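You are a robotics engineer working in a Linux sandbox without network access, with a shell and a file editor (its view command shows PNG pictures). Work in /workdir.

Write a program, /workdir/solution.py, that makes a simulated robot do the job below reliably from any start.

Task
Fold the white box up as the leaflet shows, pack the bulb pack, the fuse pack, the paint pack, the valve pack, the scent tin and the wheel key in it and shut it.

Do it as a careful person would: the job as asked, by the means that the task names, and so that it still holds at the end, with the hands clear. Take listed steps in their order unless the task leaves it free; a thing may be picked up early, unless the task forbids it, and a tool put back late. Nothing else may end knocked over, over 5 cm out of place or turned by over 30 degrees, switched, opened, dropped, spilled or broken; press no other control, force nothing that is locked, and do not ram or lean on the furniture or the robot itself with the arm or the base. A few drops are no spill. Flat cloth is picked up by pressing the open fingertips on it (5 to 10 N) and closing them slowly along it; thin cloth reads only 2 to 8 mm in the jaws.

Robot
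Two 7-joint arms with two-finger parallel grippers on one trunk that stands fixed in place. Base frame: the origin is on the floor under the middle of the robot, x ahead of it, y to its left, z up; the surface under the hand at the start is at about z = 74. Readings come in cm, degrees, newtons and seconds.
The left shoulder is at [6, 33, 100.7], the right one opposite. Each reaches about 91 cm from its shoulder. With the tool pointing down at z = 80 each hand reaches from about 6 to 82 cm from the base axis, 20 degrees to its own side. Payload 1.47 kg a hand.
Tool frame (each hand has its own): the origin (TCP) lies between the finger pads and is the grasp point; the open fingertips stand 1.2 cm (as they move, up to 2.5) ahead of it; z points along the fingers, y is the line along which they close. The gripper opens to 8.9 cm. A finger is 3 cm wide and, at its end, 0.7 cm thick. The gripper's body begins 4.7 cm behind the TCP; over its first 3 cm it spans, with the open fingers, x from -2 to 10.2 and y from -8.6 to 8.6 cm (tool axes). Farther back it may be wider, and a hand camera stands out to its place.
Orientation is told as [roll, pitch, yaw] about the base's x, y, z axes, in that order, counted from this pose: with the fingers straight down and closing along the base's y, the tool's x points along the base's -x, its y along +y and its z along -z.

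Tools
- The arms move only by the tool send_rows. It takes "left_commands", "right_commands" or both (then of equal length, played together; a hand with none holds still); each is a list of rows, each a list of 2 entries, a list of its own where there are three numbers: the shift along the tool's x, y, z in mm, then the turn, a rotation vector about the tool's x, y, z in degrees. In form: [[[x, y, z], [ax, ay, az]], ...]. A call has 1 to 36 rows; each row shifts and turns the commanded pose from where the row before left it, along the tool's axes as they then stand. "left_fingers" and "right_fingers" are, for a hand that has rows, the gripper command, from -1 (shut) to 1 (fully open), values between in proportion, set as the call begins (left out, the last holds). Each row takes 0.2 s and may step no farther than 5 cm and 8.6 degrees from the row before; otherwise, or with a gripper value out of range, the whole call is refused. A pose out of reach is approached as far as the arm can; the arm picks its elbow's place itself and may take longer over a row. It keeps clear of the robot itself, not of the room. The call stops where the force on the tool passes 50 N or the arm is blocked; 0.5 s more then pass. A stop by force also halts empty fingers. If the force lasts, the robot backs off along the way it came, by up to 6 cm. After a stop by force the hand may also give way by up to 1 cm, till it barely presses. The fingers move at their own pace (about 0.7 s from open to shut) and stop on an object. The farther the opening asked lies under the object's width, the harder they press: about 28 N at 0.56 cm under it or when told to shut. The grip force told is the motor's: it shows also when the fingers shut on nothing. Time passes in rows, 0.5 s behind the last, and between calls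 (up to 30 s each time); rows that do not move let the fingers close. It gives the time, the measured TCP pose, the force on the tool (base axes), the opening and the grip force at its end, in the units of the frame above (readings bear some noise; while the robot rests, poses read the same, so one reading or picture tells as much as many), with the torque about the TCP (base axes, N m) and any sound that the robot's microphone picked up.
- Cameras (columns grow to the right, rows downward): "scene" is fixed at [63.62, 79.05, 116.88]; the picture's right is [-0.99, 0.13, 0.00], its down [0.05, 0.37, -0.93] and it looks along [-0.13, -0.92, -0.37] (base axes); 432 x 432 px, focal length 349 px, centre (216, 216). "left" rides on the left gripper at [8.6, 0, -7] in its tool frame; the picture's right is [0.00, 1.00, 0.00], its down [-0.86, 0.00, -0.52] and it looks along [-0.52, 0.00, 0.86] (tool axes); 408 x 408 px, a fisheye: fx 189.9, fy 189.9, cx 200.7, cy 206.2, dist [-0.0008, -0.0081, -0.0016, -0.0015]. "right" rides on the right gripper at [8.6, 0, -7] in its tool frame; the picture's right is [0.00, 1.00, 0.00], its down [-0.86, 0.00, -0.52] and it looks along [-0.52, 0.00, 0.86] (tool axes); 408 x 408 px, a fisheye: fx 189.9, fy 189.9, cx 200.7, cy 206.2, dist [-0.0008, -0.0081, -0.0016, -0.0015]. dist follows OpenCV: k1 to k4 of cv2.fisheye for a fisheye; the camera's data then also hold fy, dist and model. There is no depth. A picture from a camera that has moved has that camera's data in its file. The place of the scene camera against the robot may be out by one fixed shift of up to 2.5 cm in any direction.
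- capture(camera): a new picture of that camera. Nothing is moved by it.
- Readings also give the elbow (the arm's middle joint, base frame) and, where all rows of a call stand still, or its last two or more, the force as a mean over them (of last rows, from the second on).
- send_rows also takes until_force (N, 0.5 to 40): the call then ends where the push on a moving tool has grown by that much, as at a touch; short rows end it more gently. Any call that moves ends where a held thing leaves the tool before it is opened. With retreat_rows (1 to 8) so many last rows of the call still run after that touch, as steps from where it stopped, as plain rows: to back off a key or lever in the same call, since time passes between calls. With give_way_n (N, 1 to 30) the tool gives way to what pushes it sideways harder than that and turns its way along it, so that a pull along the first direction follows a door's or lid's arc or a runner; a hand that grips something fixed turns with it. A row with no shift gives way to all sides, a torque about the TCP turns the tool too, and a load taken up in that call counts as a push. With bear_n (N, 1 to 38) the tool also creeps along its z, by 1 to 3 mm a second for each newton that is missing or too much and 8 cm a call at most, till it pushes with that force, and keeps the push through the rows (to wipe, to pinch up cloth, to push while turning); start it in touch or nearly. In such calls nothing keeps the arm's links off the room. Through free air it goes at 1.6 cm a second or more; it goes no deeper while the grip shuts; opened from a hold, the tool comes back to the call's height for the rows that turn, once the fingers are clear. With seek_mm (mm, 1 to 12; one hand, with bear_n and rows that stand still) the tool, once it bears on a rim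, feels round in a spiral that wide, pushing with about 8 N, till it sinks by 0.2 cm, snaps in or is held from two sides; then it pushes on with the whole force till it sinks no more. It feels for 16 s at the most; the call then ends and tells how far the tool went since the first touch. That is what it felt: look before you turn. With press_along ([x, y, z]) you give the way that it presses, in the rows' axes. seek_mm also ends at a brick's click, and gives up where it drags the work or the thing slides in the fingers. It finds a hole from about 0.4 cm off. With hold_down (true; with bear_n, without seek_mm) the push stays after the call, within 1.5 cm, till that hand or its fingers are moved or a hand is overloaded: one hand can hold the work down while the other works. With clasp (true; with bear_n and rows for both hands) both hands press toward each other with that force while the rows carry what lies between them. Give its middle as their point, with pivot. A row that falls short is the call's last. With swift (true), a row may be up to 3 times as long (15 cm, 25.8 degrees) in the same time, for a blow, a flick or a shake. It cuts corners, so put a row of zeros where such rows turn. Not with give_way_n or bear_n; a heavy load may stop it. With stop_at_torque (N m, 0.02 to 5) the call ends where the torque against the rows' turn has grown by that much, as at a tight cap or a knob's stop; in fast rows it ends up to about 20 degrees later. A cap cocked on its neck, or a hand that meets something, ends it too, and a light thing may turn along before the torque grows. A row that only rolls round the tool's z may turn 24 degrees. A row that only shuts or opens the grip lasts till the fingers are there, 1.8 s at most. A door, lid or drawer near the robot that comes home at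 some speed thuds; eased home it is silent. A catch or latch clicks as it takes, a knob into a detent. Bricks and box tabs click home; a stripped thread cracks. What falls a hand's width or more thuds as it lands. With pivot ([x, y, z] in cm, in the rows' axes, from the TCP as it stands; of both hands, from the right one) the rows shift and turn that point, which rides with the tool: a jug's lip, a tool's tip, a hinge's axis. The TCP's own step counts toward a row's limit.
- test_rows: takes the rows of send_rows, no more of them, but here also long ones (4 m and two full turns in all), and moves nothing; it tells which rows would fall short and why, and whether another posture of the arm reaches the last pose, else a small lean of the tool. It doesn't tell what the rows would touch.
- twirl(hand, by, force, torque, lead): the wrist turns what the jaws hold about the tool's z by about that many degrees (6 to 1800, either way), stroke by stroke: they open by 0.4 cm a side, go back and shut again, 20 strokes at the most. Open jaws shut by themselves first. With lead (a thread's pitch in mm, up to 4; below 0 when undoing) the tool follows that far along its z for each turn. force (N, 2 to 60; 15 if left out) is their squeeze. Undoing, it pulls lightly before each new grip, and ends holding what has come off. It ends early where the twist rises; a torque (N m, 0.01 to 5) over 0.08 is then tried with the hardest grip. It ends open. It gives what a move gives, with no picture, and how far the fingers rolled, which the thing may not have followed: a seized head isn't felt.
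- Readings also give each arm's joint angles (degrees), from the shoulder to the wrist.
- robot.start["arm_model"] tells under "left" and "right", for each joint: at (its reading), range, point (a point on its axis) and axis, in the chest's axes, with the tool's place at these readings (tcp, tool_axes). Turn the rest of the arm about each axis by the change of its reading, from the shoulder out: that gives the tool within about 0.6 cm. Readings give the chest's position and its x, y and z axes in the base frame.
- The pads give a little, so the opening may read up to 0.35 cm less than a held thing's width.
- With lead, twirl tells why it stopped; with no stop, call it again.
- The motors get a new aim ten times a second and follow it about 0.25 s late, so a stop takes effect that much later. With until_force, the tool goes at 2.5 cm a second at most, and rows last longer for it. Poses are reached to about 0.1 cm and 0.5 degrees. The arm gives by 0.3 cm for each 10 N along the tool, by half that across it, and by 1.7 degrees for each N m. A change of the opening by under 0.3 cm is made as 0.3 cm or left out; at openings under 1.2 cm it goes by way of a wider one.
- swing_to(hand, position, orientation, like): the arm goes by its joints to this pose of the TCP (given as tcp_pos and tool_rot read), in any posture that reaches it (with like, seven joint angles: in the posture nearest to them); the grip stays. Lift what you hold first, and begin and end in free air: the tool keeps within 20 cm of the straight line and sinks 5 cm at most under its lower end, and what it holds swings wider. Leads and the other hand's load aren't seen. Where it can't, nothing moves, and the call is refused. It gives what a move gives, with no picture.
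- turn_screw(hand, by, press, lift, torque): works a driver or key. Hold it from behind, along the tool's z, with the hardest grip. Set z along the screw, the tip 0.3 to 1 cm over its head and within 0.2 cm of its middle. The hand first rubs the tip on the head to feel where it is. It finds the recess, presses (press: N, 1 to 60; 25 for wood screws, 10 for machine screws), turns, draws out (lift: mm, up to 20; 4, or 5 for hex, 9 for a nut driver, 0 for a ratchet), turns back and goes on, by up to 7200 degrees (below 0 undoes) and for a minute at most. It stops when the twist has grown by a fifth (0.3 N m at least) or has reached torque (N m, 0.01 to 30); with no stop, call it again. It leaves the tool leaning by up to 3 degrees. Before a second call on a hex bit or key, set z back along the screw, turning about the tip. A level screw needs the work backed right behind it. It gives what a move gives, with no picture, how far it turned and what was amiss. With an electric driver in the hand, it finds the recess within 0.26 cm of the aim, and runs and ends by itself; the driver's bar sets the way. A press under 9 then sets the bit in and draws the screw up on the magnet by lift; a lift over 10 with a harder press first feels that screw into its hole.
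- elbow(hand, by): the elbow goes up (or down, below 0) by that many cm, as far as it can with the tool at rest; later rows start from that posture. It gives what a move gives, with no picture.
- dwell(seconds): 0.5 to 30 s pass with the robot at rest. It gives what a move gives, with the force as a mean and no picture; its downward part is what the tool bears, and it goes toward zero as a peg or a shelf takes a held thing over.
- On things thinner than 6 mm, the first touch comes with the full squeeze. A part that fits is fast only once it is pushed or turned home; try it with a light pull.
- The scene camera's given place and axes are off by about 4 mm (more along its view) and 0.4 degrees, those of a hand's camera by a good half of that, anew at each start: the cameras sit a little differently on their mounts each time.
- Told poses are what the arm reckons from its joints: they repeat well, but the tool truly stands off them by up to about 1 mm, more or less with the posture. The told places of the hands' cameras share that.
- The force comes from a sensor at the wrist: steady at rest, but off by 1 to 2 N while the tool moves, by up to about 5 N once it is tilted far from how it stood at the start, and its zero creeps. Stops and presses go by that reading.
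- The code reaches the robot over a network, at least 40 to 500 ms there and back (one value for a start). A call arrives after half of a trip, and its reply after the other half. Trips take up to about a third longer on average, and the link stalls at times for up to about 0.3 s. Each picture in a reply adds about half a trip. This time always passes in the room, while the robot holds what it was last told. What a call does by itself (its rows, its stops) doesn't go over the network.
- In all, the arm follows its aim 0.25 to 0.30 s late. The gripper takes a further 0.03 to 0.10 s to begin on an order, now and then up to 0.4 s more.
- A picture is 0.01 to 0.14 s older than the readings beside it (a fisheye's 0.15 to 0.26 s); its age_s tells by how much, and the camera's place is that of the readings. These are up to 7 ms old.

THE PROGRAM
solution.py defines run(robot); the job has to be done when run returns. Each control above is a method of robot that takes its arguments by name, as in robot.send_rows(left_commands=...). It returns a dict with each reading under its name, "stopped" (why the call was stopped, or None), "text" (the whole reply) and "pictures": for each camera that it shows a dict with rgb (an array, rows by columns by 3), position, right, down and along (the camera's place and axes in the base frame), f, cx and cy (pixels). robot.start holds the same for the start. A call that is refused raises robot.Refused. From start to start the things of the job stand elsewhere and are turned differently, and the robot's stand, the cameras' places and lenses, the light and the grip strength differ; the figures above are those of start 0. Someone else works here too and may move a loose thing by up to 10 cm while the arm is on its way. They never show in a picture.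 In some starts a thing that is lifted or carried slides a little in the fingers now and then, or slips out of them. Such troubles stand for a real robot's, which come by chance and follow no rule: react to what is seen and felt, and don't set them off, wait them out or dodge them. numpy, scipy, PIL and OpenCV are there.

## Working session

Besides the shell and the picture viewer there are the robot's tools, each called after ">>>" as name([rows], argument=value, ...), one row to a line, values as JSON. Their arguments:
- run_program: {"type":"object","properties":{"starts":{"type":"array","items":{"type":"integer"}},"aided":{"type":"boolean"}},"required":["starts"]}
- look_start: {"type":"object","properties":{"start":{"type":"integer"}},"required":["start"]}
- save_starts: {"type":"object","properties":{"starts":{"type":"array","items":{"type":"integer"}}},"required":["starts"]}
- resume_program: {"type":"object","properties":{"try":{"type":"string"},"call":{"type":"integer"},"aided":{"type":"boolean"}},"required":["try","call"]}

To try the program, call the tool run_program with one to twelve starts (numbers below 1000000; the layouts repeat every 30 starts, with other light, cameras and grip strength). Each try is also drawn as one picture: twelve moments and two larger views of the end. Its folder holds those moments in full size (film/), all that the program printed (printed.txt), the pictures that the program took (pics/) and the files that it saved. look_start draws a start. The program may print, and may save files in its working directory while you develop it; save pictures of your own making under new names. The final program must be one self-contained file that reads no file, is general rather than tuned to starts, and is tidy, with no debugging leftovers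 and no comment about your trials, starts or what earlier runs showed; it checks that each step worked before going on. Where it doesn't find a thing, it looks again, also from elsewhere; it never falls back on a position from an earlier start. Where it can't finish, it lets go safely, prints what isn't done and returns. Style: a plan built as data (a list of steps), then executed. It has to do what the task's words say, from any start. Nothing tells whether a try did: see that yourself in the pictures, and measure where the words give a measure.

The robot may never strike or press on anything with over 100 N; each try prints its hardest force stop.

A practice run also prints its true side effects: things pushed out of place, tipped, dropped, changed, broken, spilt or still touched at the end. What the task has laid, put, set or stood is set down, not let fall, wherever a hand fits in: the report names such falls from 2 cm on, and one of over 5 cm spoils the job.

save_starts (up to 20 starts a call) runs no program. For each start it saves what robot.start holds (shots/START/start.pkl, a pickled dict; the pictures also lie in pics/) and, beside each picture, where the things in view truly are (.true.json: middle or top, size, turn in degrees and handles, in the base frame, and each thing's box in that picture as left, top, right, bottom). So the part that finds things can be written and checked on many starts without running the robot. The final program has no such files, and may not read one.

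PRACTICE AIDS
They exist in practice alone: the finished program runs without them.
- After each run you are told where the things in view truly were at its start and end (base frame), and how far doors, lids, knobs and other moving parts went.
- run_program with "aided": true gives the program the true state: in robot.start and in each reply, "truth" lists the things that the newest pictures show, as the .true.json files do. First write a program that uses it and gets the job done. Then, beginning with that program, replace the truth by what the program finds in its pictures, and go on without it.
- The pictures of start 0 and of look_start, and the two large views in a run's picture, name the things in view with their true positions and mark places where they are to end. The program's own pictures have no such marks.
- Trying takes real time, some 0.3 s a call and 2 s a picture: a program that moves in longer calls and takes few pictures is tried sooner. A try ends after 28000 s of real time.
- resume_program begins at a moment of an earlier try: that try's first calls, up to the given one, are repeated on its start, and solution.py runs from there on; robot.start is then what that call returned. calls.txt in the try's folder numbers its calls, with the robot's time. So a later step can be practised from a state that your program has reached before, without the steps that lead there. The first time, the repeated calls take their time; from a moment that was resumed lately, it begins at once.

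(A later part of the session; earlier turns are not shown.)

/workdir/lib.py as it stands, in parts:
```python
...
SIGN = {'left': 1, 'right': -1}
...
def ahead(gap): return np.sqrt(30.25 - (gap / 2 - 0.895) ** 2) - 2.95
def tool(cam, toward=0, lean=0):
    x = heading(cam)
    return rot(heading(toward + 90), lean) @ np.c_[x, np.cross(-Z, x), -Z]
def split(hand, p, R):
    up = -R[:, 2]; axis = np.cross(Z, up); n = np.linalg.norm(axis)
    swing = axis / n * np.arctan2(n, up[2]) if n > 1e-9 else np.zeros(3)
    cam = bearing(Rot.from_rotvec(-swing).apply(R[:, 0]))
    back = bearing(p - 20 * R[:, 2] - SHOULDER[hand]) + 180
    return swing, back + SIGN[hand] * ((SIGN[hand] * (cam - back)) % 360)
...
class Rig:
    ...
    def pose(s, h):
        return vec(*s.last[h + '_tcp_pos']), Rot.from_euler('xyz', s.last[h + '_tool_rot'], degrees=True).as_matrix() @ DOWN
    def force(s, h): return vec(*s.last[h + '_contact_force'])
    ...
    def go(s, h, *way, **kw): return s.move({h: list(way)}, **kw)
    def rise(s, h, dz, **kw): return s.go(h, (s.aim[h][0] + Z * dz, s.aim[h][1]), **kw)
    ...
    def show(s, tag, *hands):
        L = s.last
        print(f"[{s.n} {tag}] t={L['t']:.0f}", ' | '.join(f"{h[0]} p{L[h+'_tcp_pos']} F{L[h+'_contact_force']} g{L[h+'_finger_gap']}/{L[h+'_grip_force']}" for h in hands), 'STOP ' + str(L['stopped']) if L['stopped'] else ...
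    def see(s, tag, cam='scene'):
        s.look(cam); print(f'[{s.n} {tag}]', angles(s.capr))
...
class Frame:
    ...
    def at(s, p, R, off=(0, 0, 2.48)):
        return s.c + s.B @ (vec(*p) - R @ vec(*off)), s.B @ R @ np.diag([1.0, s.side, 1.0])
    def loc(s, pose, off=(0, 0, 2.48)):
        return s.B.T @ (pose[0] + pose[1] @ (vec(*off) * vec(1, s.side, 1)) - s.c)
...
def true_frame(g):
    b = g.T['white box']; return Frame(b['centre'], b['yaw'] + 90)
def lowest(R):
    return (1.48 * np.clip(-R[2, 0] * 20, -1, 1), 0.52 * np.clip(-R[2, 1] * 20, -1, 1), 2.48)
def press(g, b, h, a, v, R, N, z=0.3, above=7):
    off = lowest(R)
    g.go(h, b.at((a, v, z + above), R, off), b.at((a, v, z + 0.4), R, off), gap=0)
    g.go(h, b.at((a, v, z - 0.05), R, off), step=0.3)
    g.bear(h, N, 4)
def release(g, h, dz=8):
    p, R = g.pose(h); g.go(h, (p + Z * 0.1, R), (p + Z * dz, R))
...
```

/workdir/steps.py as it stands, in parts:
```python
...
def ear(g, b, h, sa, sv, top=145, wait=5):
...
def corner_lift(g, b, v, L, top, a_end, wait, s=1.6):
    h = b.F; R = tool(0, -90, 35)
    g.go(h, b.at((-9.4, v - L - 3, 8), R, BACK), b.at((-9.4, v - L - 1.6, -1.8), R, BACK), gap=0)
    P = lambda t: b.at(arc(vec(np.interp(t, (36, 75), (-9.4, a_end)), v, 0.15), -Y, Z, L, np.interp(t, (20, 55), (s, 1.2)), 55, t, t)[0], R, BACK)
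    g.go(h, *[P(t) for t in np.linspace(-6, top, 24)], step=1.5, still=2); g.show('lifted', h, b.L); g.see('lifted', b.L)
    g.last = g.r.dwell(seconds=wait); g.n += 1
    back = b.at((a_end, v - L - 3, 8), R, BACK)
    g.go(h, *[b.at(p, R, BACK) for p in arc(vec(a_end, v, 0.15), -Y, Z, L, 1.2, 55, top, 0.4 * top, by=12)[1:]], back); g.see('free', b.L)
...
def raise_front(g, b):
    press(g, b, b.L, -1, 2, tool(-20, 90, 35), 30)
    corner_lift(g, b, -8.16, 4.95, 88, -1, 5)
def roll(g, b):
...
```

>>> resume_program(try="024_start28", call=133, aided=true)

```text
start 28: the program ran to its end; ended at 289 s after 14 calls; force stops 1, the hardest at 52 N; side effects: ws kit front is still touched; ws kit inner is still touched; ws kit is still touched; picture: runs/026_start28/film.png
truly, at the start (base frame, cm): white box middle [57.4, -12.4, 74.1], turned 5.0 degrees; bulb pack middle [68.1, -48.5, 75.7], turned -125.0 degrees; white box inside top [57.4, -12.2, 74.3], turned 5.0 degrees; fuse pack middle [79.0, -26.8, 75.0], turned -150.0 degrees; paint pack middle [61.0, -44.0, 75.3], turned 77.0 degrees; valve pack middle [66.8, 36.3, 75.1], turned 30.0 degrees; scent tin middle [54.1, 28.3, 75.3], turned -149.0 degrees; wheel key middle [69.3, 25.7, 75.8], turned 4.0 degrees; white box left front ear middle [45.8, -24.2, 74.1], turned to -0.0 degrees (shut 90.0, open 0.0); white box front wall middle [58.3, -23.0, 74.1], turned to -0.0 degrees (shut 90.0, open 0.0); white box left side middle [44.8, -13.5, 74.1], turned to 0.0 degrees (shut 90.0, open 0.0); white box wall top middle [58.5, -25.7, 74.1], turned to -0.0 degrees (shut 90.0, open 0.0); white box inner wall middle [58.8, -28.4, 74.1], turned to -0.0 degrees (shut 90.0, open 0.0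); white box left lid wing middle [44.0, 7.4, 74.1], turned to 0.0 degrees (shut 90.0, open 0.0); white box lid flap middle [54.7, 17.7, 74.1], turned to 0.0 degrees (shut 90.0, open 0.0); white box lid middle [55.5, 8.1, 74.1], turned to 0.0 degrees (shut 90.0, open 0.0)
truly, at the end (base frame, cm): white box middle [47.5, -9.1, 74.1], turned 1.0 degrees; bulb pack middle [68.1, -48.5, 75.7], turned -125.0 degrees; white box inside top [47.5, -9.0, 74.3], turned 1.0 degrees; fuse pack middle [79.0, -26.8, 75.0], turned -150.0 degrees; paint pack middle [61.0, -44.0, 75.3], turned 77.0 degrees; valve pack middle [66.8, 36.3, 75.1], turned 30.0 degrees; scent tin middle [54.1, 28.3, 75.3], turned -149.0 degrees; wheel key middle [69.3, 25.7, 75.8], turned 4.0 degrees; white box wall top middle [47.6, -17.0, 78.9], turned to 96.3 degrees (shut 90.0, open 0.0); white box inner wall middle [47.5, -15.8, 76.7], turned to 62.8 degrees (shut 90.0, open 0.0); white box front wall middle [47.6, -17.3, 76.6], turned to 88.7 degrees (shut 90.0, open 0.0); white box right front ear middle [54.8, -16.9, 76.6], turned to 89.5 degrees (shut 90.0, open 0.0); white box left side middle [37.3, -9.2, 76.6], turned to 90.0 degrees (shut 90.0, open 0.0); white box left back ear middle [39.9, -1.0, 76.5], turned to 81.9 degrees (shut 90.0, open 0.0); white box right side middle [57.6, -9.0, 76.6], turned to 90.0 degrees (shut 90.0, open 0.0); white box back wall middle [47.3, 1.4, 74.1], turned to 0.0 degrees (shut 90.0, open 0.0)
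truly, parts that move: white box left front ear turns from 90 (shut) to 0 (open) degrees: -0 at the start, -0 to -0 on the way, -0 at the end; white box front wall turns from 90 (shut) to 0 (open) degrees: -0 at the start, -0 to 88.9 on the way, 88.7 at the end; white box left side turns from 90 (shut) to 0 (open) degrees: 0 at the start, 0 to 90.3 on the way, 90 at the end; white box wall top turns from 90 (shut) to 0 (open) degrees: -0 at the start, -0 to 98.1 on the way, 96.3 at the end; white box inner wall turns from 90 (shut) to 0 (open) degrees: -0 at the start, -0 to 62.8 on the way, 62.8 at the end; white box left lid wing turns from 90 (shut) to 0 (open) degrees: 0 at the start, 0 to 0 on the way, 0 at the end; white box lid flap turns from 90 (shut) to 0 (open) degrees: 0 at the start, 0 to 0 on the way, 0 at the end; white box lid turns from 90 (shut) to 0 (open) degrees: 0 at the start, 0 to 0 on the way, 0 at the end
[1 squeeze] t=280 r p[47.69, -16.15, 78.44] F[1.2, 1.0, 5.0] g2.09/17.9 | l p[47.57, -5.82, 76.58] F[-2.4, 1.6, 28.1] g0.0/16.0 
[3 at] t=283 r p[47.65, -16.45, 78.47] F[-1.1, -5.1, 8.6] g2.09/17.8 | l p[44.76, -10.49, 76.31] F[-0.6, 18.3, 30.8] g0.0/16.6 
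[4 ] box[47.3, -9.1, 74.1] y1.0 t0 IW=62 WT=96 FW=89 LBE=82 RFE=90 LS=90 RS=90 BW=0
[5 push] t=284 r p[47.66, -16.47, 78.46] F[-2.3, -6.5, 9.7] g2.09/17.9 | l p[44.77, -11.22, 76.29] F[0.5, 18.6, 31.0] g0.0/16.2 
[6 ] box[47.3, -9.1, 74.1] y1.0 t0 IW=62 WT=96 FW=89 LBE=82 RFE=90 LS=90 RS=90 BW=0
[7 push] t=286 r p[47.66, -16.48, 78.46] F[-2.0, -6.2, 8.3] g2.09/18.1 | l p[44.76, -11.87, 76.3] F[0.3, 17.8, 29.5] g0.0/16.3 
[8 ] box[47.3, -9.1, 74.1] y1.0 t0 IW=63 WT=96 FW=89 LBE=82 RFE=90 LS=90 RS=90 BW=0
[9 push] t=287 r p[47.66, -16.49, 78.46] F[-3.4, -11.7, 10.6] g2.09/17.6 | l p[44.77, -11.99, 76.27] F[-2.3, 23.9, 31.6] g0.0/16.1 
[10 ] box[47.3, -9.1, 74.1] y1.0 t0 IW=63 WT=96 FW=89 LBE=82 RFE=90 LS=90 RS=90 BW=0
[11 push] t=288 r p[47.7, -16.5, 78.46] F[-5.0, -16.4, 12.4] g2.09/17.6 | l p[44.78, -12.18, 76.31] F[-5.5, 29.8, 33.3] g0.0/16.3 
[12 ] box[47.4, -9.1, 74.1] y1.0 t0 IW=63 WT=96 FW=89 LBE=82 RFE=90 LS=90 RS=90 BW=0
   !! 13 stopped in row 2 (left hand): the force on the tool passed its limit at 52 N (the readings are from after the stop) (hand on the other arm); the commanded pose is now the measured one
[13 fail] t=289 l p[44.71, -12.26, 76.28] F[-0.9, 0.7, 1.9] g0.0/16.6 | r p[47.75, -16.52, 78.45] F[-1.6, -1.2, 4.0] g2.05/17.9 STOP stopped in row 2 (left hand): the force on the tool passed its limit at 52 N (the readings are from after the stop) (hand on the other arm); the commanded pose is now the measured one
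ERR short
[14 err] box[47.5, -9.1, 74.1] y1.0 t0 IW=63 WT=96 FW=89 LBE=82 RFE=90 LS=90 RS=90 BW=0
```

```bash
cd /workdir && cat runs/023_start28/printed.txt | cut -c1-170; sed -n 85,108p runs/023_start28/calls.txt; tail -25 runs/023_start28/solution.py
```

```text
[9 ear free] box[47.8, -8.9, 74.1] y0.0 t0 IW=-0 WT=-0 FW=0 LBE=82 RFE=-1 LS=78 RS=82 BW=0
[14 ear free] box[47.8, -8.9, 74.1] y0.0 t0 WT=-0 FW=0 LBE=82 RFE=-1 RBE=84 LS=78 RS=77 BW=0
[24 ear free] box[47.5, -9.0, 74.1] y0.0 t0 WT=-0 FW=0 LBE=82 RFE=55 RBE=84 LS=78 RS=82 BW=0
[28 ear free] box[47.5, -9.0, 74.1] y0.0 t0 WT=-0 FW=0 LFE=56 LBE=82 RBE=84 LS=81 RS=82 BW=0
[35 hold] t=221 l p[48.91, -17.6, 76.33] F[-1.7, 1.7, 25.9] g0.0/16.6 
[37 lifted] t=229 r p[41.45, -21.68, 77.97] F[-2.7, -8.2, 5.5] g0.0/13.9 | l p[48.93, -17.56, 76.35] F[-1.5, 2.0, 25.8] g0.0/15.7 
[38 lifted] box[47.6, -8.9, 74.2] y0.0 t0 IW=8 WT=129 FW=0 LFE=81 RFE=81 RBE=84 LS=82 RS=82
[41 free] box[47.6, -8.9, 74.2] y0.0 t0 IW=2 WT=76 FW=0 LFE=56 RFE=55 RBE=84 LS=81 RS=81
   !! 49 stopped in row 16 (right hand): the force on the tool passed its limit at 51 N (the readings are from after the stop); the commanded pose is now the measured one
[49 fail] t=257 r p[39.67, -22.57, 76.21] F[-1.1, -0.7, -1.1] g0.0/16.0 STOP stopped in row 16 (right hand): the force on the tool passed its limit at 51 N (the readings 
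ERR short
[50 err] box[47.7, -8.7, 74.3] y-2.0 t1 IW=1 WT=77 FW=21 LFE=56 LBE=82 RBE=84 RS=72 BW=1
85 192.3 s send_rows
86 194.2 s send_rows
87 198.4 s send_rows
88 200.7 s send_rows
89 200.8 s capture
90 203.3 s send_rows
91 207.6 s send_rows
92 210.0 s send_rows
93 210.1 s capture
94 212.2 s send_rows
95 213.7 s send_rows
96 215.4 s send_rows
97 217.4 s send_rows
98 218.6 s send_rows
99 220.1 s send_rows
100 221.2 s send_rows
101 222.8 s send_rows
102 228.9 s send_rows
103 229.0 s capture
104 239.7 s dwell
105 243.0 s send_rows
106 243.1 s capture
107 244.6 s send_rows
108 246.7 s send_rows
    corner_lift(g, b, -13.1, 5.05, 135, -6, 10)
    release(g, b.L, 10)
def raise_front(g, b):
    press(g, b, b.L, -1, 2, tool(-20, 90, 35), 30)
    corner_lift(g, b, -8.16, 4.95, 88, -1, 5)
def roll(g, b):
    h = b.F
    P = lambda v, z, lean, gap: b.at((0, v, z), tool(0, -90, lean), (0, gap / 2, ahead(gap)))
    g.go(h, P(-16, 3.7, 45, 3.7), gap=3.7)
    for v, z, lean, gap in ((-8.45, 3.7, 45, 3.7), (-8.45, 3.7, 30, 3.7), (-8.45, 3.7, 22, 3.7), (-8.45, 3.6, 14, 3.7), (-8.45, 3.3, 5, 3.7), (-8.45, 2.8, 0, 3.5), (-8.4, 2.2, 0, 2.9), (-8.35, 1.6, 0, 2.0)):
        g.go(h, P(v, z, lean, gap), gap=gap, step=1.0, ang=4)
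        g.show('roll', h); g.see('', b.L)
        if g.force(h)[2] > 22: raise RuntimeError('jam')
    g.go(h, b.at((0, -7.83, 1.0), tool(0)), gap=0.5, still=4); g.show('squeeze', h); g.see('', b.L)
    g.go(h, g.aim[h], gap=3, still=3); g.rise(h, 8); g.see('open', b.L); g.see('open', b.F)
def main(g):
    b = true_frame(g)
    press(g, b, b.F, 2, -1, tool(0, -70, 20), 25, above=0.5)
    g.go(b.L, b.at((-12,14,14),tool(0,90,12)))
    ear(g,b,b.L,-1,1); ear(g,b,b.L,1,1)
    release(g,b.F,12); g.go(b.F, b.at((0,-14,14),tool(0)))
    press(g, b, b.L, 0, 2, tool(0, 90, 20), 25)
    ear(g,b,b.F,1,-1,113,0); ear(g,b,b.F,-1,-1,113,0)
    g.go(b.F, b.at((-9.4, -22, 12), tool(0, -90, 35))); release(g,b.L,10)
    precrease(g,b); raise_front(g,b); roll(g,b); release(g,b.L); g.see('end')
```

```bash
cd /workdir && cat >> steps.py <<'EOF'
def sync(g):
    for h in SIGN:
        if g.force(h)[2] > 8: g.rise(h, 4, still=2); g.aim[h] = g.pose(h)
EOF
cat > f7.py <<'EOF'
def precrease3(g, b):
    R = tool(0, 90, 45)
    g.go(b.F, b.at((-9.4, -22, 12), tool(0, -90, 35)))
    press(g, b, b.L, 1.0, -13.5, R, 28); g.show('hold', b.L); print(b.loc(g.pose(b.L), lowest(R)))
    corner_lift(g, b, -13.62, 4.53, 58, -9.4, 0.5)
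    release(g, b.L, 1.5)
    press(g, b, b.L, 1.0, -10.9, R, 28, above=1); g.show('hold', b.L)
    corner_lift(g, b, -13.62, 4.53, 135, -6, 10)
    release(g, b.L, 10)
def main(g):
    b = true_frame(g); sync(g); g.rise(b.L, 6)
    precrease3(g, b); raise_front(g,b); roll(g,b); release(g,b.L); g.see('end')
EOF
python - <<'EOF'
s=open('steps.py').read()
s=s.replace("g.go(h, b.at((0, -7.83, 1.0), tool(0)), gap=0.5, still=4); g.show('squeeze', h); g.see('', b.L)","g.go(h, g.pose(h), gap=0, still=6); g.show('squeeze', h); g.see('', b.L)")
open('steps.py','w').write(s)
EOF
cat lib.py steps.py f7.py > solution.py
```

```text
(no output)
```

>>> resume_program(try="023_start28", call=93, aided=true)

```text
start 28: the program ran to its end; ended at 291 s after 46 calls; force stops 0; side effects: ws kit is still touched; ws kit inner is still touched; picture: runs/027_start28/film.png
truly, at the start (base frame, cm): white box middle [57.4, -12.4, 74.1], turned 5.0 degrees; bulb pack middle [68.1, -48.5, 75.7], turned -125.0 degrees; white box inside top [57.4, -12.2, 74.3], turned 5.0 degrees; fuse pack middle [79.0, -26.8, 75.0], turned -150.0 degrees; paint pack middle [61.0, -44.0, 75.3], turned 77.0 degrees; valve pack middle [66.8, 36.3, 75.1], turned 30.0 degrees; scent tin middle [54.1, 28.3, 75.3], turned -149.0 degrees; wheel key middle [69.3, 25.7, 75.8], turned 4.0 degrees; white box left front ear middle [45.8, -24.2, 74.1], turned to -0.0 degrees (shut 90.0, open 0.0); white box front wall middle [58.3, -23.0, 74.1], turned to -0.0 degrees (shut 90.0, open 0.0); white box left side middle [44.8, -13.5, 74.1], turned to 0.0 degrees (shut 90.0, open 0.0); white box wall top middle [58.5, -25.7, 74.1], turned to -0.0 degrees (shut 90.0, open 0.0); white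 box inner wall middle [58.8, -28.4, 74.1], turned to -0.0 degrees (shut 90.0, open 0.0); white box left lid wing middle [44.0, 7.4, 74.1], turned to 0.0 degrees (shut 90.0, open 0.0); white box lid flap middle [54.7, 17.7, 74.1], turned to 0.0 degrees (shut 90.0, open 0.0); white box lid middle [55.5, 8.1, 74.1], turned to 0.0 degrees (shut 90.0, open 0.0)
truly, at the end (base frame, cm): white box middle [47.3, -8.4, 74.1], turned -1.0 degrees; bulb pack middle [68.1, -48.5, 75.7], turned -125.0 degrees; white box inside top [47.3, -8.2, 74.3], turned -1.0 degrees; fuse pack middle [79.0, -26.8, 75.0], turned -150.0 degrees; paint pack middle [61.0, -44.0, 75.3], turned 77.0 degrees; valve pack middle [66.8, 36.3, 75.1], turned 30.0 degrees; scent tin middle [54.1, 28.3, 75.3], turned -149.0 degrees; wheel key middle [69.3, 25.7, 75.8], turned 4.0 degrees; white box wall top middle [47.2, -15.9, 79.3], turned to 5.9 degrees (shut 90.0, open 0.0); white box inner wall middle [47.3, -13.5, 79.6], turned to 77.7 degrees (shut 90.0, open 0.0); white box front wall middle [47.2, -16.3, 76.6], turned to 96.6 degrees (shut 90.0, open 0.0); white box back wall middle [47.5, 2.2, 74.1], turned to 0.0 degrees (shut 90.0, open 0.0); white box right front ear middle [55.6, -14.8, 77.1], turned to 123.8 degrees (shut 90.0, open 0.0); white box right back ear middle [55.6, -0.4, 77.1], turned to 83.8 degrees (shut 90.0, open 0.0); white box left front ear middle [38.9, -14.5, 77.1], turned to 123.8 degrees (shut 90.0, open 0.0); white box left back ear middle [39.4, -0.1, 77.1], turned to 81.8 degrees (shut 90.0, open 0.0)
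truly, parts that move: white box left front ear turns from 90 (shut) to 0 (open) degrees: -0 at the start, -0.9 to 123.8 on the way, 123.8 at the end; white box front wall turns from 90 (shut) to 0 (open) degrees: -0 at the start, -0.1 to 96.7 on the way, 96.6 at the end; white box left side turns from 90 (shut) to 0 (open) degrees: 0 at the start, 0 to 85.9 on the way, 67.6 at the end; white box wall top turns from 90 (shut) to 0 (open) degrees: -0 at the start, -0 to 9.7 on the way, 5.9 at the end; white box inner wall turns from 90 (shut) to 0 (open) degrees: -0 at the start, -0 to 117.1 on the way, 77.7 at the end; white box left lid wing turns from 90 (shut) to 0 (open) degrees: 0 at the start, 0 to 0 on the way, 0 at the end; white box lid flap turns from 90 (shut) to 0 (open) degrees: 0 at the start, 0 to 0 on the way, 0 at the end; white box lid turns from 90 (shut) to 0 (open) degrees: 0 at the start, 0 to 0 on the way, -0 at the end
[8 hold] t=220 l p[48.48, -21.07, 76.33] F[0.2, 0.0, 25.7] g0.0/16.0 
[  1.02 -13.5    0.24]
[10 lifted] t=228 r p[38.12, -26.48, 78.47] F[0.4, -4.1, -7.4] g0.0/16.6 | l p[48.55, -20.64, 76.35] F[-2.7, 7.4, 29.1] g0.0/13.6 
[11 lifted] box[47.4, -8.7, 74.2] y-1.0 t0 IW=54 WT=6 FW=-0 LFE=56 RFE=55 RBE=84 LS=81 RS=82
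[14 free] box[47.4, -8.7, 74.1] y-1.0 t0 IW=27 WT=2 FW=-0 LFE=56 RFE=55 RBE=84 LS=81 RS=82
[19 hold] t=238 l p[48.5, -18.43, 76.33] F[-0.7, 0.1, 23.8] g0.0/16.8 
[21 lifted] t=246 r p[41.69, -22.27, 78.56] F[0.0, -2.5, 4.5] g0.0/16.8 | l p[48.5, -18.43, 76.33] F[-0.9, 0.3, 23.7] g0.0/16.4 
[22 lifted] box[47.3, -8.7, 74.2] y-1.0 t0 IW=116 WT=10 FW=-0 LFE=63 RFE=63 RBE=84 LS=81 RS=82
[25 free] box[47.3, -8.7, 74.2] y-1.0 t0 IW=69 WT=1 FW=-0 LFE=56 RFE=55 RBE=84 LS=81 RS=82
[32 lifted] t=275 r p[46.52, -19.41, 79.47] F[-2.0, -4.4, -0.4] g0.0/16.3 | l p[47.75, -6.15, 76.59] F[0.1, 1.5, 26.1] g0.0/16.1 
[33 lifted] box[47.3, -8.4, 74.1] y-1.0 t0 IW=64 WT=1 FW=81 LFE=87 LBE=82 RFE=87 RBE=84 BW=0
[36 free] box[47.3, -8.4, 74.1] y-1.0 t0 IW=64 WT=0 FW=44 LBE=82 RBE=84 LS=68 RS=67 BW=0
[38 roll] t=286 r p[47.59, -17.91, 80.76] F[0.5, -2.8, 2.7] g3.72/0.0 
[39 ] box[47.3, -8.4, 74.1] y-1.0 t0 IW=79 WT=3 FW=81 LFE=98 LBE=82 RFE=98 RBE=84 BW=0
[40 roll] t=288 r p[47.59, -16.91, 81.13] F[-0.2, 0.6, 9.7] g3.88/3.8 
[41 ] box[47.3, -8.4, 74.1] y-1.0 t0 IW=79 WT=3 FW=89 LFE=110 LBE=82 RFE=110 RBE=84 BW=0
[42 roll] t=289 r p[47.61, -16.26, 81.25] F[-0.7, 2.9, 13.0] g3.95/4.6 
[43 ] box[47.3, -8.4, 74.1] y-1.0 t0 IW=79 WT=3 FW=94 LFE=119 LBE=82 RFE=119 RBE=84 BW=0
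[44 roll] t=291 r p[47.62, -15.65, 81.36] F[-6.0, 1.4, 24.4] g4.03/6.7 
[45 ] box[47.3, -8.4, 74.1] y-1.0 t0 IW=78 WT=6 FW=97 LFE=124 LBE=82 RFE=124 RBE=84 BW=0
ERR jam
[46 err] box[47.3, -8.4, 74.1] y-1.0 t0 IW=78 WT=6 FW=97 LFE=124 LBE=82 RFE=124 RBE=84 BW=0
```

```bash
cd /workdir && cat >> steps.py <<'EOF'
def precrease3(g, b):
    R = tool(0, 90, 45)
    g.go(b.F, b.at((-9.4, -22, 12), tool(0, -90, 35)))
    press(g, b, b.L, 1.0, -13.5, R, 28); g.show('hold', b.L)
    corner_lift(g, b, -13.62, 4.53, 58, -9.4, 0.5)
    release(g, b.L, 1.5)
    press(g, b, b.L, 1.0, -10.9, R, 28, above=1); g.show('hold', b.L)
    corner_lift(g, b, -13.62, 4.53, 140, -6, 10)
    release(g, b.L, 10)
def die(g, b, vi, zi, zo, vo=-8.45, a=0, **kw):
    gap = np.hypot(vi - vo, zi - zo); lean = np.degrees(np.arctan2(zi - zo, vi - vo))
    g.go(b.F, b.at((a, vo, zo), tool(0, -90, lean), (0, gap / 2, ahead(gap))), gap=gap, **kw)
def roll(g, b):
    h = b.F
    die(g, b, -12.6, 7.4, 3.8, -16)
    for vi, zi, zo in ((-4.9, 7.3, 3.8), (-4.5, 6.75, 3.8), (-4.45, 5.75, 3.8), (-4.64, 4.8, 3.7), (-5.05, 3.93, 3.5), (-5.4, 3.24, 3.24), (-5.7, 2.54, 2.54), (-6.0, 1.86, 1.86), (-6.5, 1.7, 1.7), (-7.0, 1.7, 1.7)):
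        die(g, b, vi, zi, zo, step=1.0, ang=4, still=1)
        g.show('roll', h); g.see('', b.L)
        if g.force(h)[2] > 22: raise RuntimeError('jam')
    g.go(h, b.at((0, -7.85, 1.6), tool(0)), gap=0, still=6); g.show('squeeze', h); g.see('', b.L)
EOF
cat > f7.py <<'EOF'
def main(g):
    b = true_frame(g)
    ear(g,b,b.F,1,-1,140,2); ear(g,b,b.F,-1,-1,140,2)
    sync(g); g.rise(b.L, 6)
    precrease3(g, b); raise_front(g,b); roll(g,b)
    h = b.F
    g.go(h, g.aim[h], gap=3, still=3); g.rise(h, 8); g.see('open', b.L); g.see('open', b.F)
EOF
cat lib.py steps.py f7.py > solution.py
```

```text
(no output)
```

>>> resume_program(try="023_start28", call=93, aided=true)

```text
start 28: the program ran to its end; ended at 332 s after 71 calls; force stops 0; side effects: ws kit is still touched; picture: runs/028_start28/film.png
truly, at the start (base frame, cm): white box middle [57.4, -12.4, 74.1], turned 5.0 degrees; bulb pack middle [68.1, -48.5, 75.7], turned -125.0 degrees; white box inside top [57.4, -12.2, 74.3], turned 5.0 degrees; fuse pack middle [79.0, -26.8, 75.0], turned -150.0 degrees; paint pack middle [61.0, -44.0, 75.3], turned 77.0 degrees; valve pack middle [66.8, 36.3, 75.1], turned 30.0 degrees; scent tin middle [54.1, 28.3, 75.3], turned -149.0 degrees; wheel key middle [69.3, 25.7, 75.8], turned 4.0 degrees; white box left front ear middle [45.8, -24.2, 74.1], turned to -0.0 degrees (shut 90.0, open 0.0); white box front wall middle [58.3, -23.0, 74.1], turned to -0.0 degrees (shut 90.0, open 0.0); white box left side middle [44.8, -13.5, 74.1], turned to 0.0 degrees (shut 90.0, open 0.0); white box wall top middle [58.5, -25.7, 74.1], turned to -0.0 degrees (shut 90.0, open 0.0); white box inner wall middle [58.8, -28.4, 74.1], turned to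 -0.0 degrees (shut 90.0, open 0.0); white box left lid wing middle [44.0, 7.4, 74.1], turned to 0.0 degrees (shut 90.0, open 0.0); white box lid flap middle [54.7, 17.7, 74.1], turned to 0.0 degrees (shut 90.0, open 0.0); white box lid middle [55.5, 8.1, 74.1], turned to 0.0 degrees (shut 90.0, open 0.0)
truly, at the end (base frame, cm): white box middle [47.3, -10.0, 74.1], turned 0.0 degrees; bulb pack middle [68.1, -48.5, 75.7], turned -125.0 degrees; white box inside top [47.3, -9.8, 74.3], turned 0.0 degrees; fuse pack middle [79.0, -26.8, 75.0], turned -150.0 degrees; paint pack middle [61.0, -44.0, 75.3], turned 77.0 degrees; valve pack middle [66.8, 36.3, 75.1], turned 30.0 degrees; scent tin middle [54.1, 28.3, 75.3], turned -149.0 degrees; wheel key middle [69.3, 25.7, 75.8], turned 4.0 degrees; white box inner wall middle [47.4, -19.2, 79.7], turned to 75.0 degrees (shut 90.0, open 0.0); white box back wall middle [47.3, 0.6, 74.2], turned to 0.0 degrees (shut 90.0, open 0.0); white box right back ear middle [55.1, -1.8, 76.9], turned to 83.6 degrees (shut 90.0, open 0.0); white box wall top middle [47.4, -21.2, 78.2], turned to 25.1 degrees (shut 90.0, open 0.0); white box left back ear middle [39.5, -1.8, 76.9], turned to 81.7 degrees (shut 90.0, open 0.0); white box front wall middle [47.4, -19.7, 76.0], turned to 51.3 degrees (shut 90.0, open 0.0); white box right side middle [57.8, -10.0, 76.5], turned to 82.1 degrees (shut 90.0, open 0.0); white box left side middle [36.9, -10.0, 76.5], turned to 82.6 degrees (shut 90.0, open 0.0)
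truly, parts that move: white box left front ear turns from 90 (shut) to 0 (open) degrees: -0 at the start, -0 to 138.5 on the way, 89.5 at the end; white box front wall turns from 90 (shut) to 0 (open) degrees: -0 at the start, -0.1 to 90.7 on the way, 51.3 at the end; white box left side turns from 90 (shut) to 0 (open) degrees: 0 at the start, 0 to 82.6 on the way, 82.6 at the end; white box wall top turns from 90 (shut) to 0 (open) degrees: -0 at the start, -0 to 55 on the way, 25.1 at the end; white box inner wall turns from 90 (shut) to 0 (open) degrees: -0 at the start, -0 to 127.8 on the way, 75 at the end; white box left lid wing turns from 90 (shut) to 0 (open) degrees: 0 at the start, 0 to 0 on the way, 0 at the end; white box lid flap turns from 90 (shut) to 0 (open) degrees: 0 at the start, 0 to 0 on the way, 0 at the end; white box lid turns from 90 (shut) to 0 (open) degrees: 0 at the start, 0 to 0 on the way, 0 at the end
 the held thing left the tool; the commanded pose is now the measured one
[51 ] box[47.4, -8.4, 74.1] y-1.0 t0 IW=86 WT=3 FW=83 LFE=92 LBE=82 RFE=93 RBE=84 BW=0
   !! 52 stopped in row 4 (right hand): the held thing left the tool; the commanded pose is now the measured one
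[52 roll] t=315 r p[47.59, -15.82, 81.09] F[0.1, -1.8, 2.6] g4.03/0.5 STOP stopped in row 4 (right hand): the held thing left the tool; the commanded pose is now the measured one
[53 ] box[47.4, -8.4, 74.1] y-1.0 t0 IW=94 WT=4 FW=86 LFE=96 LBE=82 RFE=98 RBE=84 BW=0
   !! 54 stopped in row 4 (right hand): the held thing left the tool; the commanded pose is now the measured one
[54 roll] t=317 r p[47.62, -15.99, 80.23] F[1.6, 0.4, 2.3] g3.34/1.2 STOP stopped in row 4 (right hand): the held thing left the tool; the commanded pose is now the measured one
[55 ] box[47.5, -8.8, 74.1] y-1.0 t0 IW=113 WT=8 FW=87 LFE=89 LBE=82 RFE=89 RBE=84 BW=0
   !! 56 stopped in row 3 (right hand): the held thing left the tool; the commanded pose is now the measured one
[56 roll] t=318 r p[47.58, -15.79, 79.95] F[0.6, 0.0, 2.1] g3.12/0.5 STOP stopped in row 3 (right hand): the held thing left the tool; the commanded pose is now the measured one
[57 ] box[47.5, -8.8, 74.1] y-1.0 t0 IW=121 WT=8 FW=88 LFE=89 LBE=82 RFE=89 RBE=84 BW=-0
   !! 58 stopped in row 2 (right hand): the held thing left the tool; the commanded pose is now the measured one
[58 roll] t=320 r p[47.57, -15.87, 79.34] F[0.0, 0.2, 2.0] g2.81/2.2 STOP stopped in row 2 (right hand): the held thing left the tool; the commanded pose is now the measured one
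[59 ] box[47.5, -8.9, 74.1] y-1.0 t0 IW=128 WT=10 FW=90 LFE=90 LBE=82 RFE=90 RBE=84 BW=-0
[60 roll] t=322 r p[47.65, -15.98, 78.8] F[-1.0, 1.7, 9.7] g2.62/4.1 
[61 ] box[47.5, -8.9, 74.1] y-1.0 t0 IW=128 WT=18 FW=90 LFE=90 LBE=82 RFE=90 RBE=84 BW=0
[62 roll] t=323 r p[47.65, -16.35, 78.54] F[0.6, 1.2, 6.9] g2.32/8.1 
[63 ] box[47.4, -9.2, 74.1] y0.0 t0 IW=126 WT=27 FW=90 LFE=90 LBE=82 RFE=90 RBE=84 BW=-0
[64 roll] t=325 r p[47.64, -16.62, 78.41] F[1.2, 1.6, 4.4] g1.98/10.7 
[65 ] box[47.4, -9.3, 74.2] y0.0 t0 IW=125 WT=34 FW=90 LFE=90 LBE=82 RFE=90 RBE=84 BW=-0
[66 squeeze] t=328 r p[47.59, -17.0, 78.1] F[0.8, -2.3, 2.5] g0.99/19.8 
[67 ] box[47.3, -9.1, 74.2] y0.0 t0 IW=123 WT=55 FW=91 LFE=90 LBE=82 RFE=90 RBE=84 BW=-0
[70 open] box[47.3, -10.0, 74.1] y0.0 t0 IW=75 WT=25 FW=51 LBE=82 RBE=84 LS=83 RS=82 BW=0
[71 open] box[47.3, -10.0, 74.1] y0.0 t0 IW=75 WT=25 FW=51 LBE=82 RBE=84 LS=83 RS=82 BW=0
```

```bash
cd /workdir && tail -9 runs/028_start28/calls.txt && grep -v '!!' runs/028_start28/printed.txt | cut -c1-150 | head -24 && cat > f7.py <<'EOF'
def main(g):
    b = true_frame(g); h = b.F
    sync(g); g.rise(b.L, 6)
    for k in range(2):
        g.rise(h, -0.5, still=1); g.show('down', h); g.see('', b.L)
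    R = tool(-90, 180, 30)
    g.go(b.L, b.at((-9, 3, 12), tool(-20, 150, 30)), b.at((-8, -7.85, 9), R), b.at((-6.5, -7.85, 6.3), R)); g.show('over', h, b.L)
    for z in np.arange(5.8, 3.5, -0.3):
        g.go(b.L, b.at((-6.5, -7.85, z), R), still=1); g.show('push', h, b.L); print(g.last['text'].split('chest axes')[-1].split('\n')[1:]); g.see('', 'scene')
        if g.force(b.L)[2] > 35: break
    g.rise(b.L, 5)
    g.go(h, g.aim[h], gap=3, still=3); g.rise(h, 8); g.see('open', b.L); g.see('open', b.F)
EOF
cat lib.py steps.py f7.py > solution.py
```

```text
156 323.4 s capture
157 325.1 s send_rows
158 325.3 s capture
159 327.9 s send_rows
160 328.1 s capture
161 329.8 s send_rows
162 331.4 s send_rows
163 331.5 s capture
164 331.7 s capture
[4 ear free] box[47.5, -9.0, 74.1] y0.0 t0 WT=-0 FW=0 LBE=82 RFE=76 RBE=84 LS=81 RS=77 BW=0
[8 ear free] box[47.5, -9.0, 74.1] y0.0 t0 FW=0 LFE=76 LBE=82 RFE=76 RBE=84 LS=78 RS=77 BW=0
[16 hold] t=243 l p[48.54, -21.05, 76.34] F[0.4, 0.0, 26.0] g0.0/16.1 
[18 lifted] t=251 r p[38.1, -26.45, 78.49] F[1.1, -4.5, -7.4] g0.0/16.4 | l p[48.57, -20.65, 76.36] F[-2.9, 8.1, 29.3] g0.0/14.0 
[19 lifted] box[47.4, -8.7, 74.2] y-1.0 t0 IW=55 WT=5 FW=-0 LFE=76 RFE=76 RBE=84 LS=78 RS=77
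[22 free] box[47.4, -8.7, 74.1] y-1.0 t0 IW=27 WT=2 FW=-0 LFE=76 RFE=76 RBE=84 LS=78 RS=77
[27 hold] t=261 l p[48.46, -18.45, 76.34] F[-2.1, 0.5, 24.3] g0.0/15.8 
[29 lifted] t=269 r p[41.72, -22.08, 78.41] F[-1.1, -4.6, 6.6] g0.0/15.8 | l p[48.46, -18.46, 76.35] F[-0.7, 0.2, 23.8] g0.0/16.1 
[30 lifted] box[47.3, -8.6, 74.2] y-1.0 t0 IW=119 WT=10 FW=-0 LFE=76 RFE=76 RBE=84 LS=78 RS=77
[33 free] box[47.3, -8.6, 74.2] y-1.0 t0 IW=70 WT=1 FW=-0 LFE=76 RFE=76 RBE=84 LS=78 RS=77
[40 lifted] t=297 r p[46.53, -19.31, 79.52] F[-1.8, -3.3, -1.1] g0.0/16.6 | l p[47.73, -6.2, 76.59] F[-1.0, 1.7, 26.6] g0.0/16.4 
[41 lifted] box[47.3, -8.4, 74.1] y-1.0 t0 IW=70 WT=1 FW=82 LFE=87 LBE=82 RFE=87 RBE=84 BW=0
[44 free] box[47.4, -8.4, 74.1] y-1.0 t0 IW=70 WT=1 FW=46 LBE=82 RBE=84 LS=76 RS=75 BW=0
[46 roll] t=310 r p[47.55, -17.36, 81.17] F[0.9, -2.9, 0.9] g4.98/0.8 
[47 ] box[47.4, -8.4, 74.1] y-1.0 t0 IW=77 WT=2 FW=76 LFE=85 LBE=82 RFE=85 RBE=84 BW=0
[48 roll] t=311 r p[47.52, -16.85, 81.06] F[-0.8, -1.6, 0.7] g4.98/0.6 
[49 ] box[47.4, -8.4, 74.1] y-1.0 t0 IW=84 WT=3 FW=78 LFE=86 LBE=82 RFE=86 RBE=84 BW=0
[50 roll] t=313 r p[47.55, -16.3, 81.37] F[0.0, -1.8, 2.2] g4.41/1.1 STOP stopped in row 4 (right hand): the held thing left the tool; the commanded p
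[51 ] box[47.4, -8.4, 74.1] y-1.0 t0 IW=86 WT=3 FW=83 LFE=92 LBE=82 RFE=93 RBE=84 BW=0
[52 roll] t=315 r p[47.59, -15.82, 81.09] F[0.1, -1.8, 2.6] g4.03/0.5 STOP stopped in row 4 (right hand): the held thing left the tool; the commanded 
[53 ] box[47.4, -8.4, 74.1] y-1.0 t0 IW=94 WT=4 FW=86 LFE=96 LBE=82 RFE=98 RBE=84 BW=0
[54 roll] t=317 r p[47.62, -15.99, 80.23] F[1.6, 0.4, 2.3] g3.34/1.2 STOP stopped in row 4 (right hand): the held thing left the tool; the commanded p
[55 ] box[47.5, -8.8, 74.1] y-1.0 t0 IW=113 WT=8 FW=87 LFE=89 LBE=82 RFE=89 RBE=84 BW=0
[56 roll] t=318 r p[47.58, -15.79, 79.95] F[0.6, 0.0, 2.1] g3.12/0.5 STOP stopped in row 3 (right hand): the held thing left the tool; the commanded p
```

>>> resume_program(try="028_start28", call=160, aided=true)

```text
start 28: the program ran to its end; ended at 335 s after 7 calls; force stops 0; side effects: ws kit front is still touched; ws kit inner is still touched; picture: runs/029_start28/film.png
truly, at the start (base frame, cm): white box middle [57.4, -12.4, 74.1], turned 5.0 degrees; bulb pack middle [68.1, -48.5, 75.7], turned -125.0 degrees; white box inside top [57.4, -12.2, 74.3], turned 5.0 degrees; fuse pack middle [79.0, -26.8, 75.0], turned -150.0 degrees; paint pack middle [61.0, -44.0, 75.3], turned 77.0 degrees; valve pack middle [66.8, 36.3, 75.1], turned 30.0 degrees; scent tin middle [54.1, 28.3, 75.3], turned -149.0 degrees; wheel key middle [69.3, 25.7, 75.8], turned 4.0 degrees; white box left front ear middle [45.8, -24.2, 74.1], turned to -0.0 degrees (shut 90.0, open 0.0); white box front wall middle [58.3, -23.0, 74.1], turned to -0.0 degrees (shut 90.0, open 0.0); white box left side middle [44.8, -13.5, 74.1], turned to 0.0 degrees (shut 90.0, open 0.0); white box wall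 top middle [58.5, -25.7, 74.1], turned to -0.0 degrees (shut 90.0, open 0.0); white box inner wall middle [58.8, -28.4, 74.1], turned to -0.0 degrees (shut 90.0, open 0.0); white box left lid wing middle [44.0, 7.4, 74.1], turned to 0.0 degrees (shut 90.0, open 0.0); white box lid flap middle [54.7, 17.7, 74.1], turned to 0.0 degrees (shut 90.0, open 0.0); white box lid middle [55.5, 8.1, 74.1], turned to 0.0 degrees (shut 90.0, open 0.0)
truly, at the end (base frame, cm): white box middle [47.3, -8.9, 74.1], turned 0.0 degrees; bulb pack middle [68.1, -48.5, 75.7], turned -125.0 degrees; white box inside top [47.3, -8.8, 74.3], turned 0.0 degrees; fuse pack middle [79.0, -26.8, 75.0], turned -150.0 degrees; paint pack middle [61.0, -44.0, 75.3], turned 77.0 degrees; valve pack middle [66.8, 36.3, 75.1], turned 30.0 degrees; scent tin middle [54.1, 28.3, 75.3], turned -149.0 degrees; wheel key middle [69.3, 25.7, 75.8], turned 4.0 degrees; white box inner wall middle [47.4, -16.4, 76.9], turned to 119.1 degrees (shut 90.0, open 0.0); white box wall top middle [47.4, -16.7, 79.1], turned to 60.4 degrees (shut 90.0, open 0.0); white box front wall middle [47.4, -17.1, 76.6], turned to 90.5 degrees (shut 90.0, open 0.0); white box right front ear middle [54.7, -16.7, 76.7], turned to 90.0 degrees (shut 90.0, open 0.0); white box left front ear middle [40.0, -16.8, 76.7], turned to 90.0 degrees (shut 90.0, open 0.0); white box left side middle [37.1, -9.0, 76.6], turned to 87.9 degrees (shut 90.0, open 0.0); white box right side middle [57.6, -8.9, 76.6], turned to 87.9 degrees (shut 90.0, open 0.0); white box left back ear middle [39.7, -0.8, 76.6], turned to 81.8 degrees (shut 90.0, open 0.0)
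truly, parts that move: white box left front ear turns from 90 (shut) to 0 (open) degrees: -0 at the start, -0 to 138.5 on the way, 90 at the end; white box front wall turns from 90 (shut) to 0 (open) degrees: -0 at the start, -0.1 to 90.7 on the way, 90.5 at the end; white box left side turns from 90 (shut) to 0 (open) degrees: 0 at the start, 0 to 87.9 on the way, 87.9 at the end; white box wall top turns from 90 (shut) to 0 (open) degrees: -0 at the start, -0 to 60.4 on the way, 60.4 at the end; white box inner wall turns from 90 (shut) to 0 (open) degrees: -0 at the start, -0 to 127.8 on the way, 119.1 at the end; white box left lid wing turns from 90 (shut) to 0 (open) degrees: 0 at the start, 0 to 0 on the way, 0 at the end; white box lid flap turns from 90 (shut) to 0 (open) degrees: 0 at the start, 0 to 0 on the way, 0 at the end; white box lid turns from 90 (shut) to 0 (open) degrees: 0 at the start, 0 to 0 on the way, 0 at the end
[2 down] t=330 r p[47.48, -16.82, 78.06] F[-4.1, -3.2, 13.2] g0.91/19.6 
[3 ] box[47.3, -9.0, 74.2] y0.0 t0 IW=120 WT=59 FW=90 LFE=90 LBE=82 RFE=90 RBE=84 BW=-0
[4 down] t=332 r p[47.6, -16.79, 77.88] F[-5.5, -4.3, 21.5] g0.91/19.6 
[5 ] box[47.3, -8.9, 74.1] y0.0 t0 IW=120 WT=60 FW=90 LFE=90 LBE=82 RFE=90 RBE=84 BW=-0
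   !! 6 left hand out of reach, approached as far as the arm can: row 11 (row 11: the arm would meet the other arm; short by 0.7 cm and 5.0 degrees)
[6 fail] t=335 l p[37.55, -11.05, 86.68] F[-0.3, 0.4, 0.1] g0.0/16.3 
ERR short
[7 err] box[47.3, -8.9, 74.1] y0.0 t0 IW=119 WT=60 FW=90 LFE=90 LBE=82 RFE=90 LS=88 RS=88
```

```bash
cd /workdir && cat > f7.py <<'EOF'
def main(g):
    b = true_frame(g); h = b.F
    sync(g); g.rise(b.L, 6)
    R = tool(-90, 180, 32)
    g.go(b.L, b.at((-14, 8, 14), tool(-20, 150, 30)), b.at((-14, 8, 14), R), b.at((-14, -7.85, 10), R), b.at((-7, -7.85, 6.5), R)); g.show('over', h, b.L)
    for z in np.arange(6.0, 3.5, -0.25):
        g.go(b.L, b.at((-7, -7.85, z), R), still=1); g.show('push', h, b.L); g.see('', b.L)
        if g.force(b.L)[2] > 33: break
    g.rise(b.L, 5); g.go(b.L, b.at((-14, -7.85, 14), R))
    g.go(h, g.aim[h], gap=3, still=3); g.rise(h, 8); g.see('open', b.L); g.see('open', b.F)
EOF
cat lib.py steps.py f7.py > solution.py
```

```text
(no output)
```

>>> resume_program(try="028_start28", call=160, aided=true)

```text
start 28: the program ran to its end; ended at 353 s after 28 calls; force stops 0; side effects: ws kit front is still touched; ws kit inner is still touched; picture: runs/030_start28/film.png
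truly, at the start (base frame, cm): white box middle [57.4, -12.4, 74.1], turned 5.0 degrees; bulb pack middle [68.1, -48.5, 75.7], turned -125.0 degrees; white box inside top [57.4, -12.2, 74.3], turned 5.0 degrees; fuse pack middle [79.0, -26.8, 75.0], turned -150.0 degrees; paint pack middle [61.0, -44.0, 75.3], turned 77.0 degrees; valve pack middle [66.8, 36.3, 75.1], turned 30.0 degrees; scent tin middle [54.1, 28.3, 75.3], turned -149.0 degrees; wheel key middle [69.3, 25.7, 75.8], turned 4.0 degrees; white box left front ear middle [45.8, -24.2, 74.1], turned to -0.0 degrees (shut 90.0, open 0.0); white box front wall middle [58.3, -23.0, 74.1], turned to -0.0 degrees (shut 90.0, open 0.0); white box left side middle [44.8, -13.5, 74.1], turned to 0.0 degrees (shut 90.0, open 0.0); white box wall top middle [58.5, -25.7, 74.1], turned to -0.0 degrees (shut 90.0, open 0.0); white box inner wall middle [58.8, -28.4, 74.1], turned to -0.0 degrees (shut 90.0, open 0.0); white box left lid wing middle [44.0, 7.4, 74.1], turned to 0.0 degrees (shut 90.0, open 0.0); white box lid flap middle [54.7, 17.7, 74.1], turned to 0.0 degrees (shut 90.0, open 0.0); white box lid middle [55.5, 8.1, 74.1], turned to 0.0 degrees (shut 90.0, open 0.0)
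truly, at the end (base frame, cm): white box middle [47.3, -10.7, 80.1], turned 0.0 degrees; bulb pack middle [68.1, -48.5, 75.7], turned -125.0 degrees; white box inside top [47.3, -10.5, 80.2], turned 0.0 degrees; fuse pack middle [79.0, -26.8, 75.0], turned -150.0 degrees; paint pack middle [61.0, -44.0, 75.3], turned 77.0 degrees; valve pack middle [66.8, 36.3, 75.1], turned 30.0 degrees; scent tin middle [54.1, 28.3, 75.3], turned -149.0 degrees; wheel key middle [69.3, 25.7, 75.8], turned 4.0 degrees; white box wall top middle [47.3, -17.6, 86.8], turned to 43.9 degrees (shut 90.0, open 0.0); white box inner wall middle [47.3, -16.2, 84.9], turned to 98.3 degrees (shut 90.0, open 0.0); white box front wall middle [47.3, -18.2, 84.2], turned to 86.6 degrees (shut 90.0, open 0.0); white box right front ear middle [54.6, -17.8, 84.2], turned to 89.3 degrees (shut 90.0, open 0.0); white box left front ear middle [40.0, -17.8, 84.2], turned to 89.3 degrees (shut 90.0, open 0.0); white box left side middle [37.0, -10.2, 82.4], turned to 87.7 degrees (shut 90.0, open 0.0); white box right side middle [57.5, -10.1, 82.4], turned to 87.7 degrees (shut 90.0, open 0.0); white box right back ear middle [54.8, -2.2, 80.7], turned to 83.6 degrees (shut 90.0, open 0.0)
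truly, parts that move: white box left front ear turns from 90 (shut) to 0 (open) degrees: -0 at the start, -0 to 90 on the way, 89.3 at the end; white box front wall turns from 90 (shut) to 0 (open) degrees: -0 at the start, -0 to 90.7 on the way, 86.6 at the end; white box left side turns from 90 (shut) to 0 (open) degrees: 0 at the start, 0 to 88 on the way, 87.7 at the end; white box wall top turns from 90 (shut) to 0 (open) degrees: -0 at the start, -0 to 61.1 on the way, 43.9 at the end; white box inner wall turns from 90 (shut) to 0 (open) degrees: -0 at the start, -0 to 123.3 on the way, 98.3 at the end; white box left lid wing turns from 90 (shut) to 0 (open) degrees: 0 at the start, 0 to 0 on the way, 0 at the end; white box lid flap turns from 90 (shut) to 0 (open) degrees: 0 at the start, 0 to 0 on the way, 0 at the end; white box lid turns from 90 (shut) to 0 (open) degrees: 0 at the start, 0 to 0 on the way, 0 at the end
[2 over] t=335 r p[47.49, -16.84, 78.05] F[-0.1, -0.2, 0.5] g0.91/20.3 | l p[38.95, -17.03, 82.56] F[-0.2, 0.6, 0.0] g0.0/17.0 
[3 push] t=336 r p[47.49, -16.84, 78.05] F[-0.3, -0.3, 0.5] g0.91/19.6 | l p[38.97, -16.96, 82.05] F[-0.1, 0.4, 0.0] g0.0/16.3 
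[4 ] box[47.3, -9.0, 74.2] y0.0 t0 IW=120 WT=60 FW=90 LFE=90 LBE=82 RFE=90 LS=88 RS=88
[5 push] t=337 r p[47.5, -16.84, 78.05] F[0.5, -0.1, 0.5] g0.91/20.2 | l p[38.96, -16.97, 81.89] F[-0.4, 0.3, -0.1] g0.0/16.3 
[6 ] box[47.3, -9.0, 74.2] y0.0 t0 IW=120 WT=60 FW=90 LFE=90 LBE=82 RFE=90 LS=88 RS=88
[7 push] t=338 r p[47.5, -16.85, 78.05] F[0.0, -0.6, 0.8] g0.91/20.0 | l p[39.0, -16.99, 81.66] F[-0.3, 0.3, 2.0] g0.0/16.5 
[8 ] box[47.3, -9.0, 74.2] y0.0 t0 IW=120 WT=60 FW=90 LFE=90 LBE=82 RFE=90 LS=88 RS=88
[9 push] t=340 r p[47.5, -16.85, 78.05] F[0.3, -0.8, 0.7] g0.91/19.7 | l p[38.96, -16.96, 81.58] F[-0.9, 1.8, 5.2] g0.0/16.3 
[10 ] box[47.3, -9.0, 74.2] y0.0 t0 IW=120 WT=60 FW=90 LFE=90 LBE=82 RFE=90 LS=88 RS=88
[11 push] t=341 r p[47.5, -16.85, 78.04] F[0.6, -1.3, 0.5] g0.91/20.1 | l p[38.96, -16.98, 81.53] F[-1.8, 3.5, 8.8] g0.0/16.7 
[12 ] box[47.2, -9.0, 74.2] y0.0 t0 IW=119 WT=60 FW=90 LFE=90 LBE=82 RFE=90 LS=88 RS=88
[13 push] t=342 r p[47.51, -16.88, 78.04] F[0.9, -1.5, -0.2] g0.91/19.5 | l p[38.97, -17.05, 81.53] F[-2.5, 4.6, 12.1] g0.0/16.0 
[14 ] box[47.2, -9.0, 74.2] y1.0 t0 IW=119 WT=60 FW=90 LFE=90 LBE=82 RFE=90 LS=88 RS=88
[15 push] t=343 r p[47.52, -16.88, 78.04] F[1.3, -2.0, -0.3] g0.91/19.7 | l p[38.97, -17.07, 81.51] F[-2.9, 5.1, 14.8] g0.0/16.2 
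[16 ] box[47.2, -9.0, 74.2] y1.0 t0 IW=119 WT=60 FW=90 LFE=90 LBE=82 RFE=90 LS=88 RS=88
[17 push] t=345 r p[47.52, -16.89, 78.04] F[1.5, -2.4, -0.2] g0.91/20.4 | l p[38.97, -17.1, 81.5] F[-3.6, 6.4, 18.1] g0.0/16.1 
[18 ] box[47.2, -9.0, 74.2] y1.0 t1 IW=119 WT=61 FW=90 LFE=90 LBE=82 RFE=90 LS=88 RS=88
[19 push] t=346 r p[47.53, -16.91, 78.02] F[2.0, -2.9, -0.2] g0.91/19.8 | l p[38.99, -17.16, 81.46] F[-5.1, 7.5, 22.8] g0.0/16.0 
[20 ] box[47.2, -9.0, 74.3] y1.0 t1 IW=119 WT=61 FW=90 LFE=90 LBE=82 RFE=90 LS=88 RS=88
[21 push] t=347 r p[47.54, -16.93, 78.02] F[2.1, -3.2, -0.1] g0.91/20.3 | l p[39.0, -17.2, 81.46] F[-5.7, 8.7, 25.9] g0.0/16.2 
[22 ] box[47.2, -9.0, 74.3] y1.0 t1 IW=118 WT=61 FW=90 LFE=90 LBE=82 RFE=90 LS=88 RS=88
[27 open] box[47.3, -10.7, 80.1] y0.0 t13 IW=98 WT=44 FW=87 LFE=89 RFE=89 RBE=84 LS=88 RS=88
[28 open] box[47.3, -10.7, 80.1] y0.0 t13 IW=98 WT=44 FW=87 LFE=89 RFE=89 RBE=84 LS=88 RS=88
```

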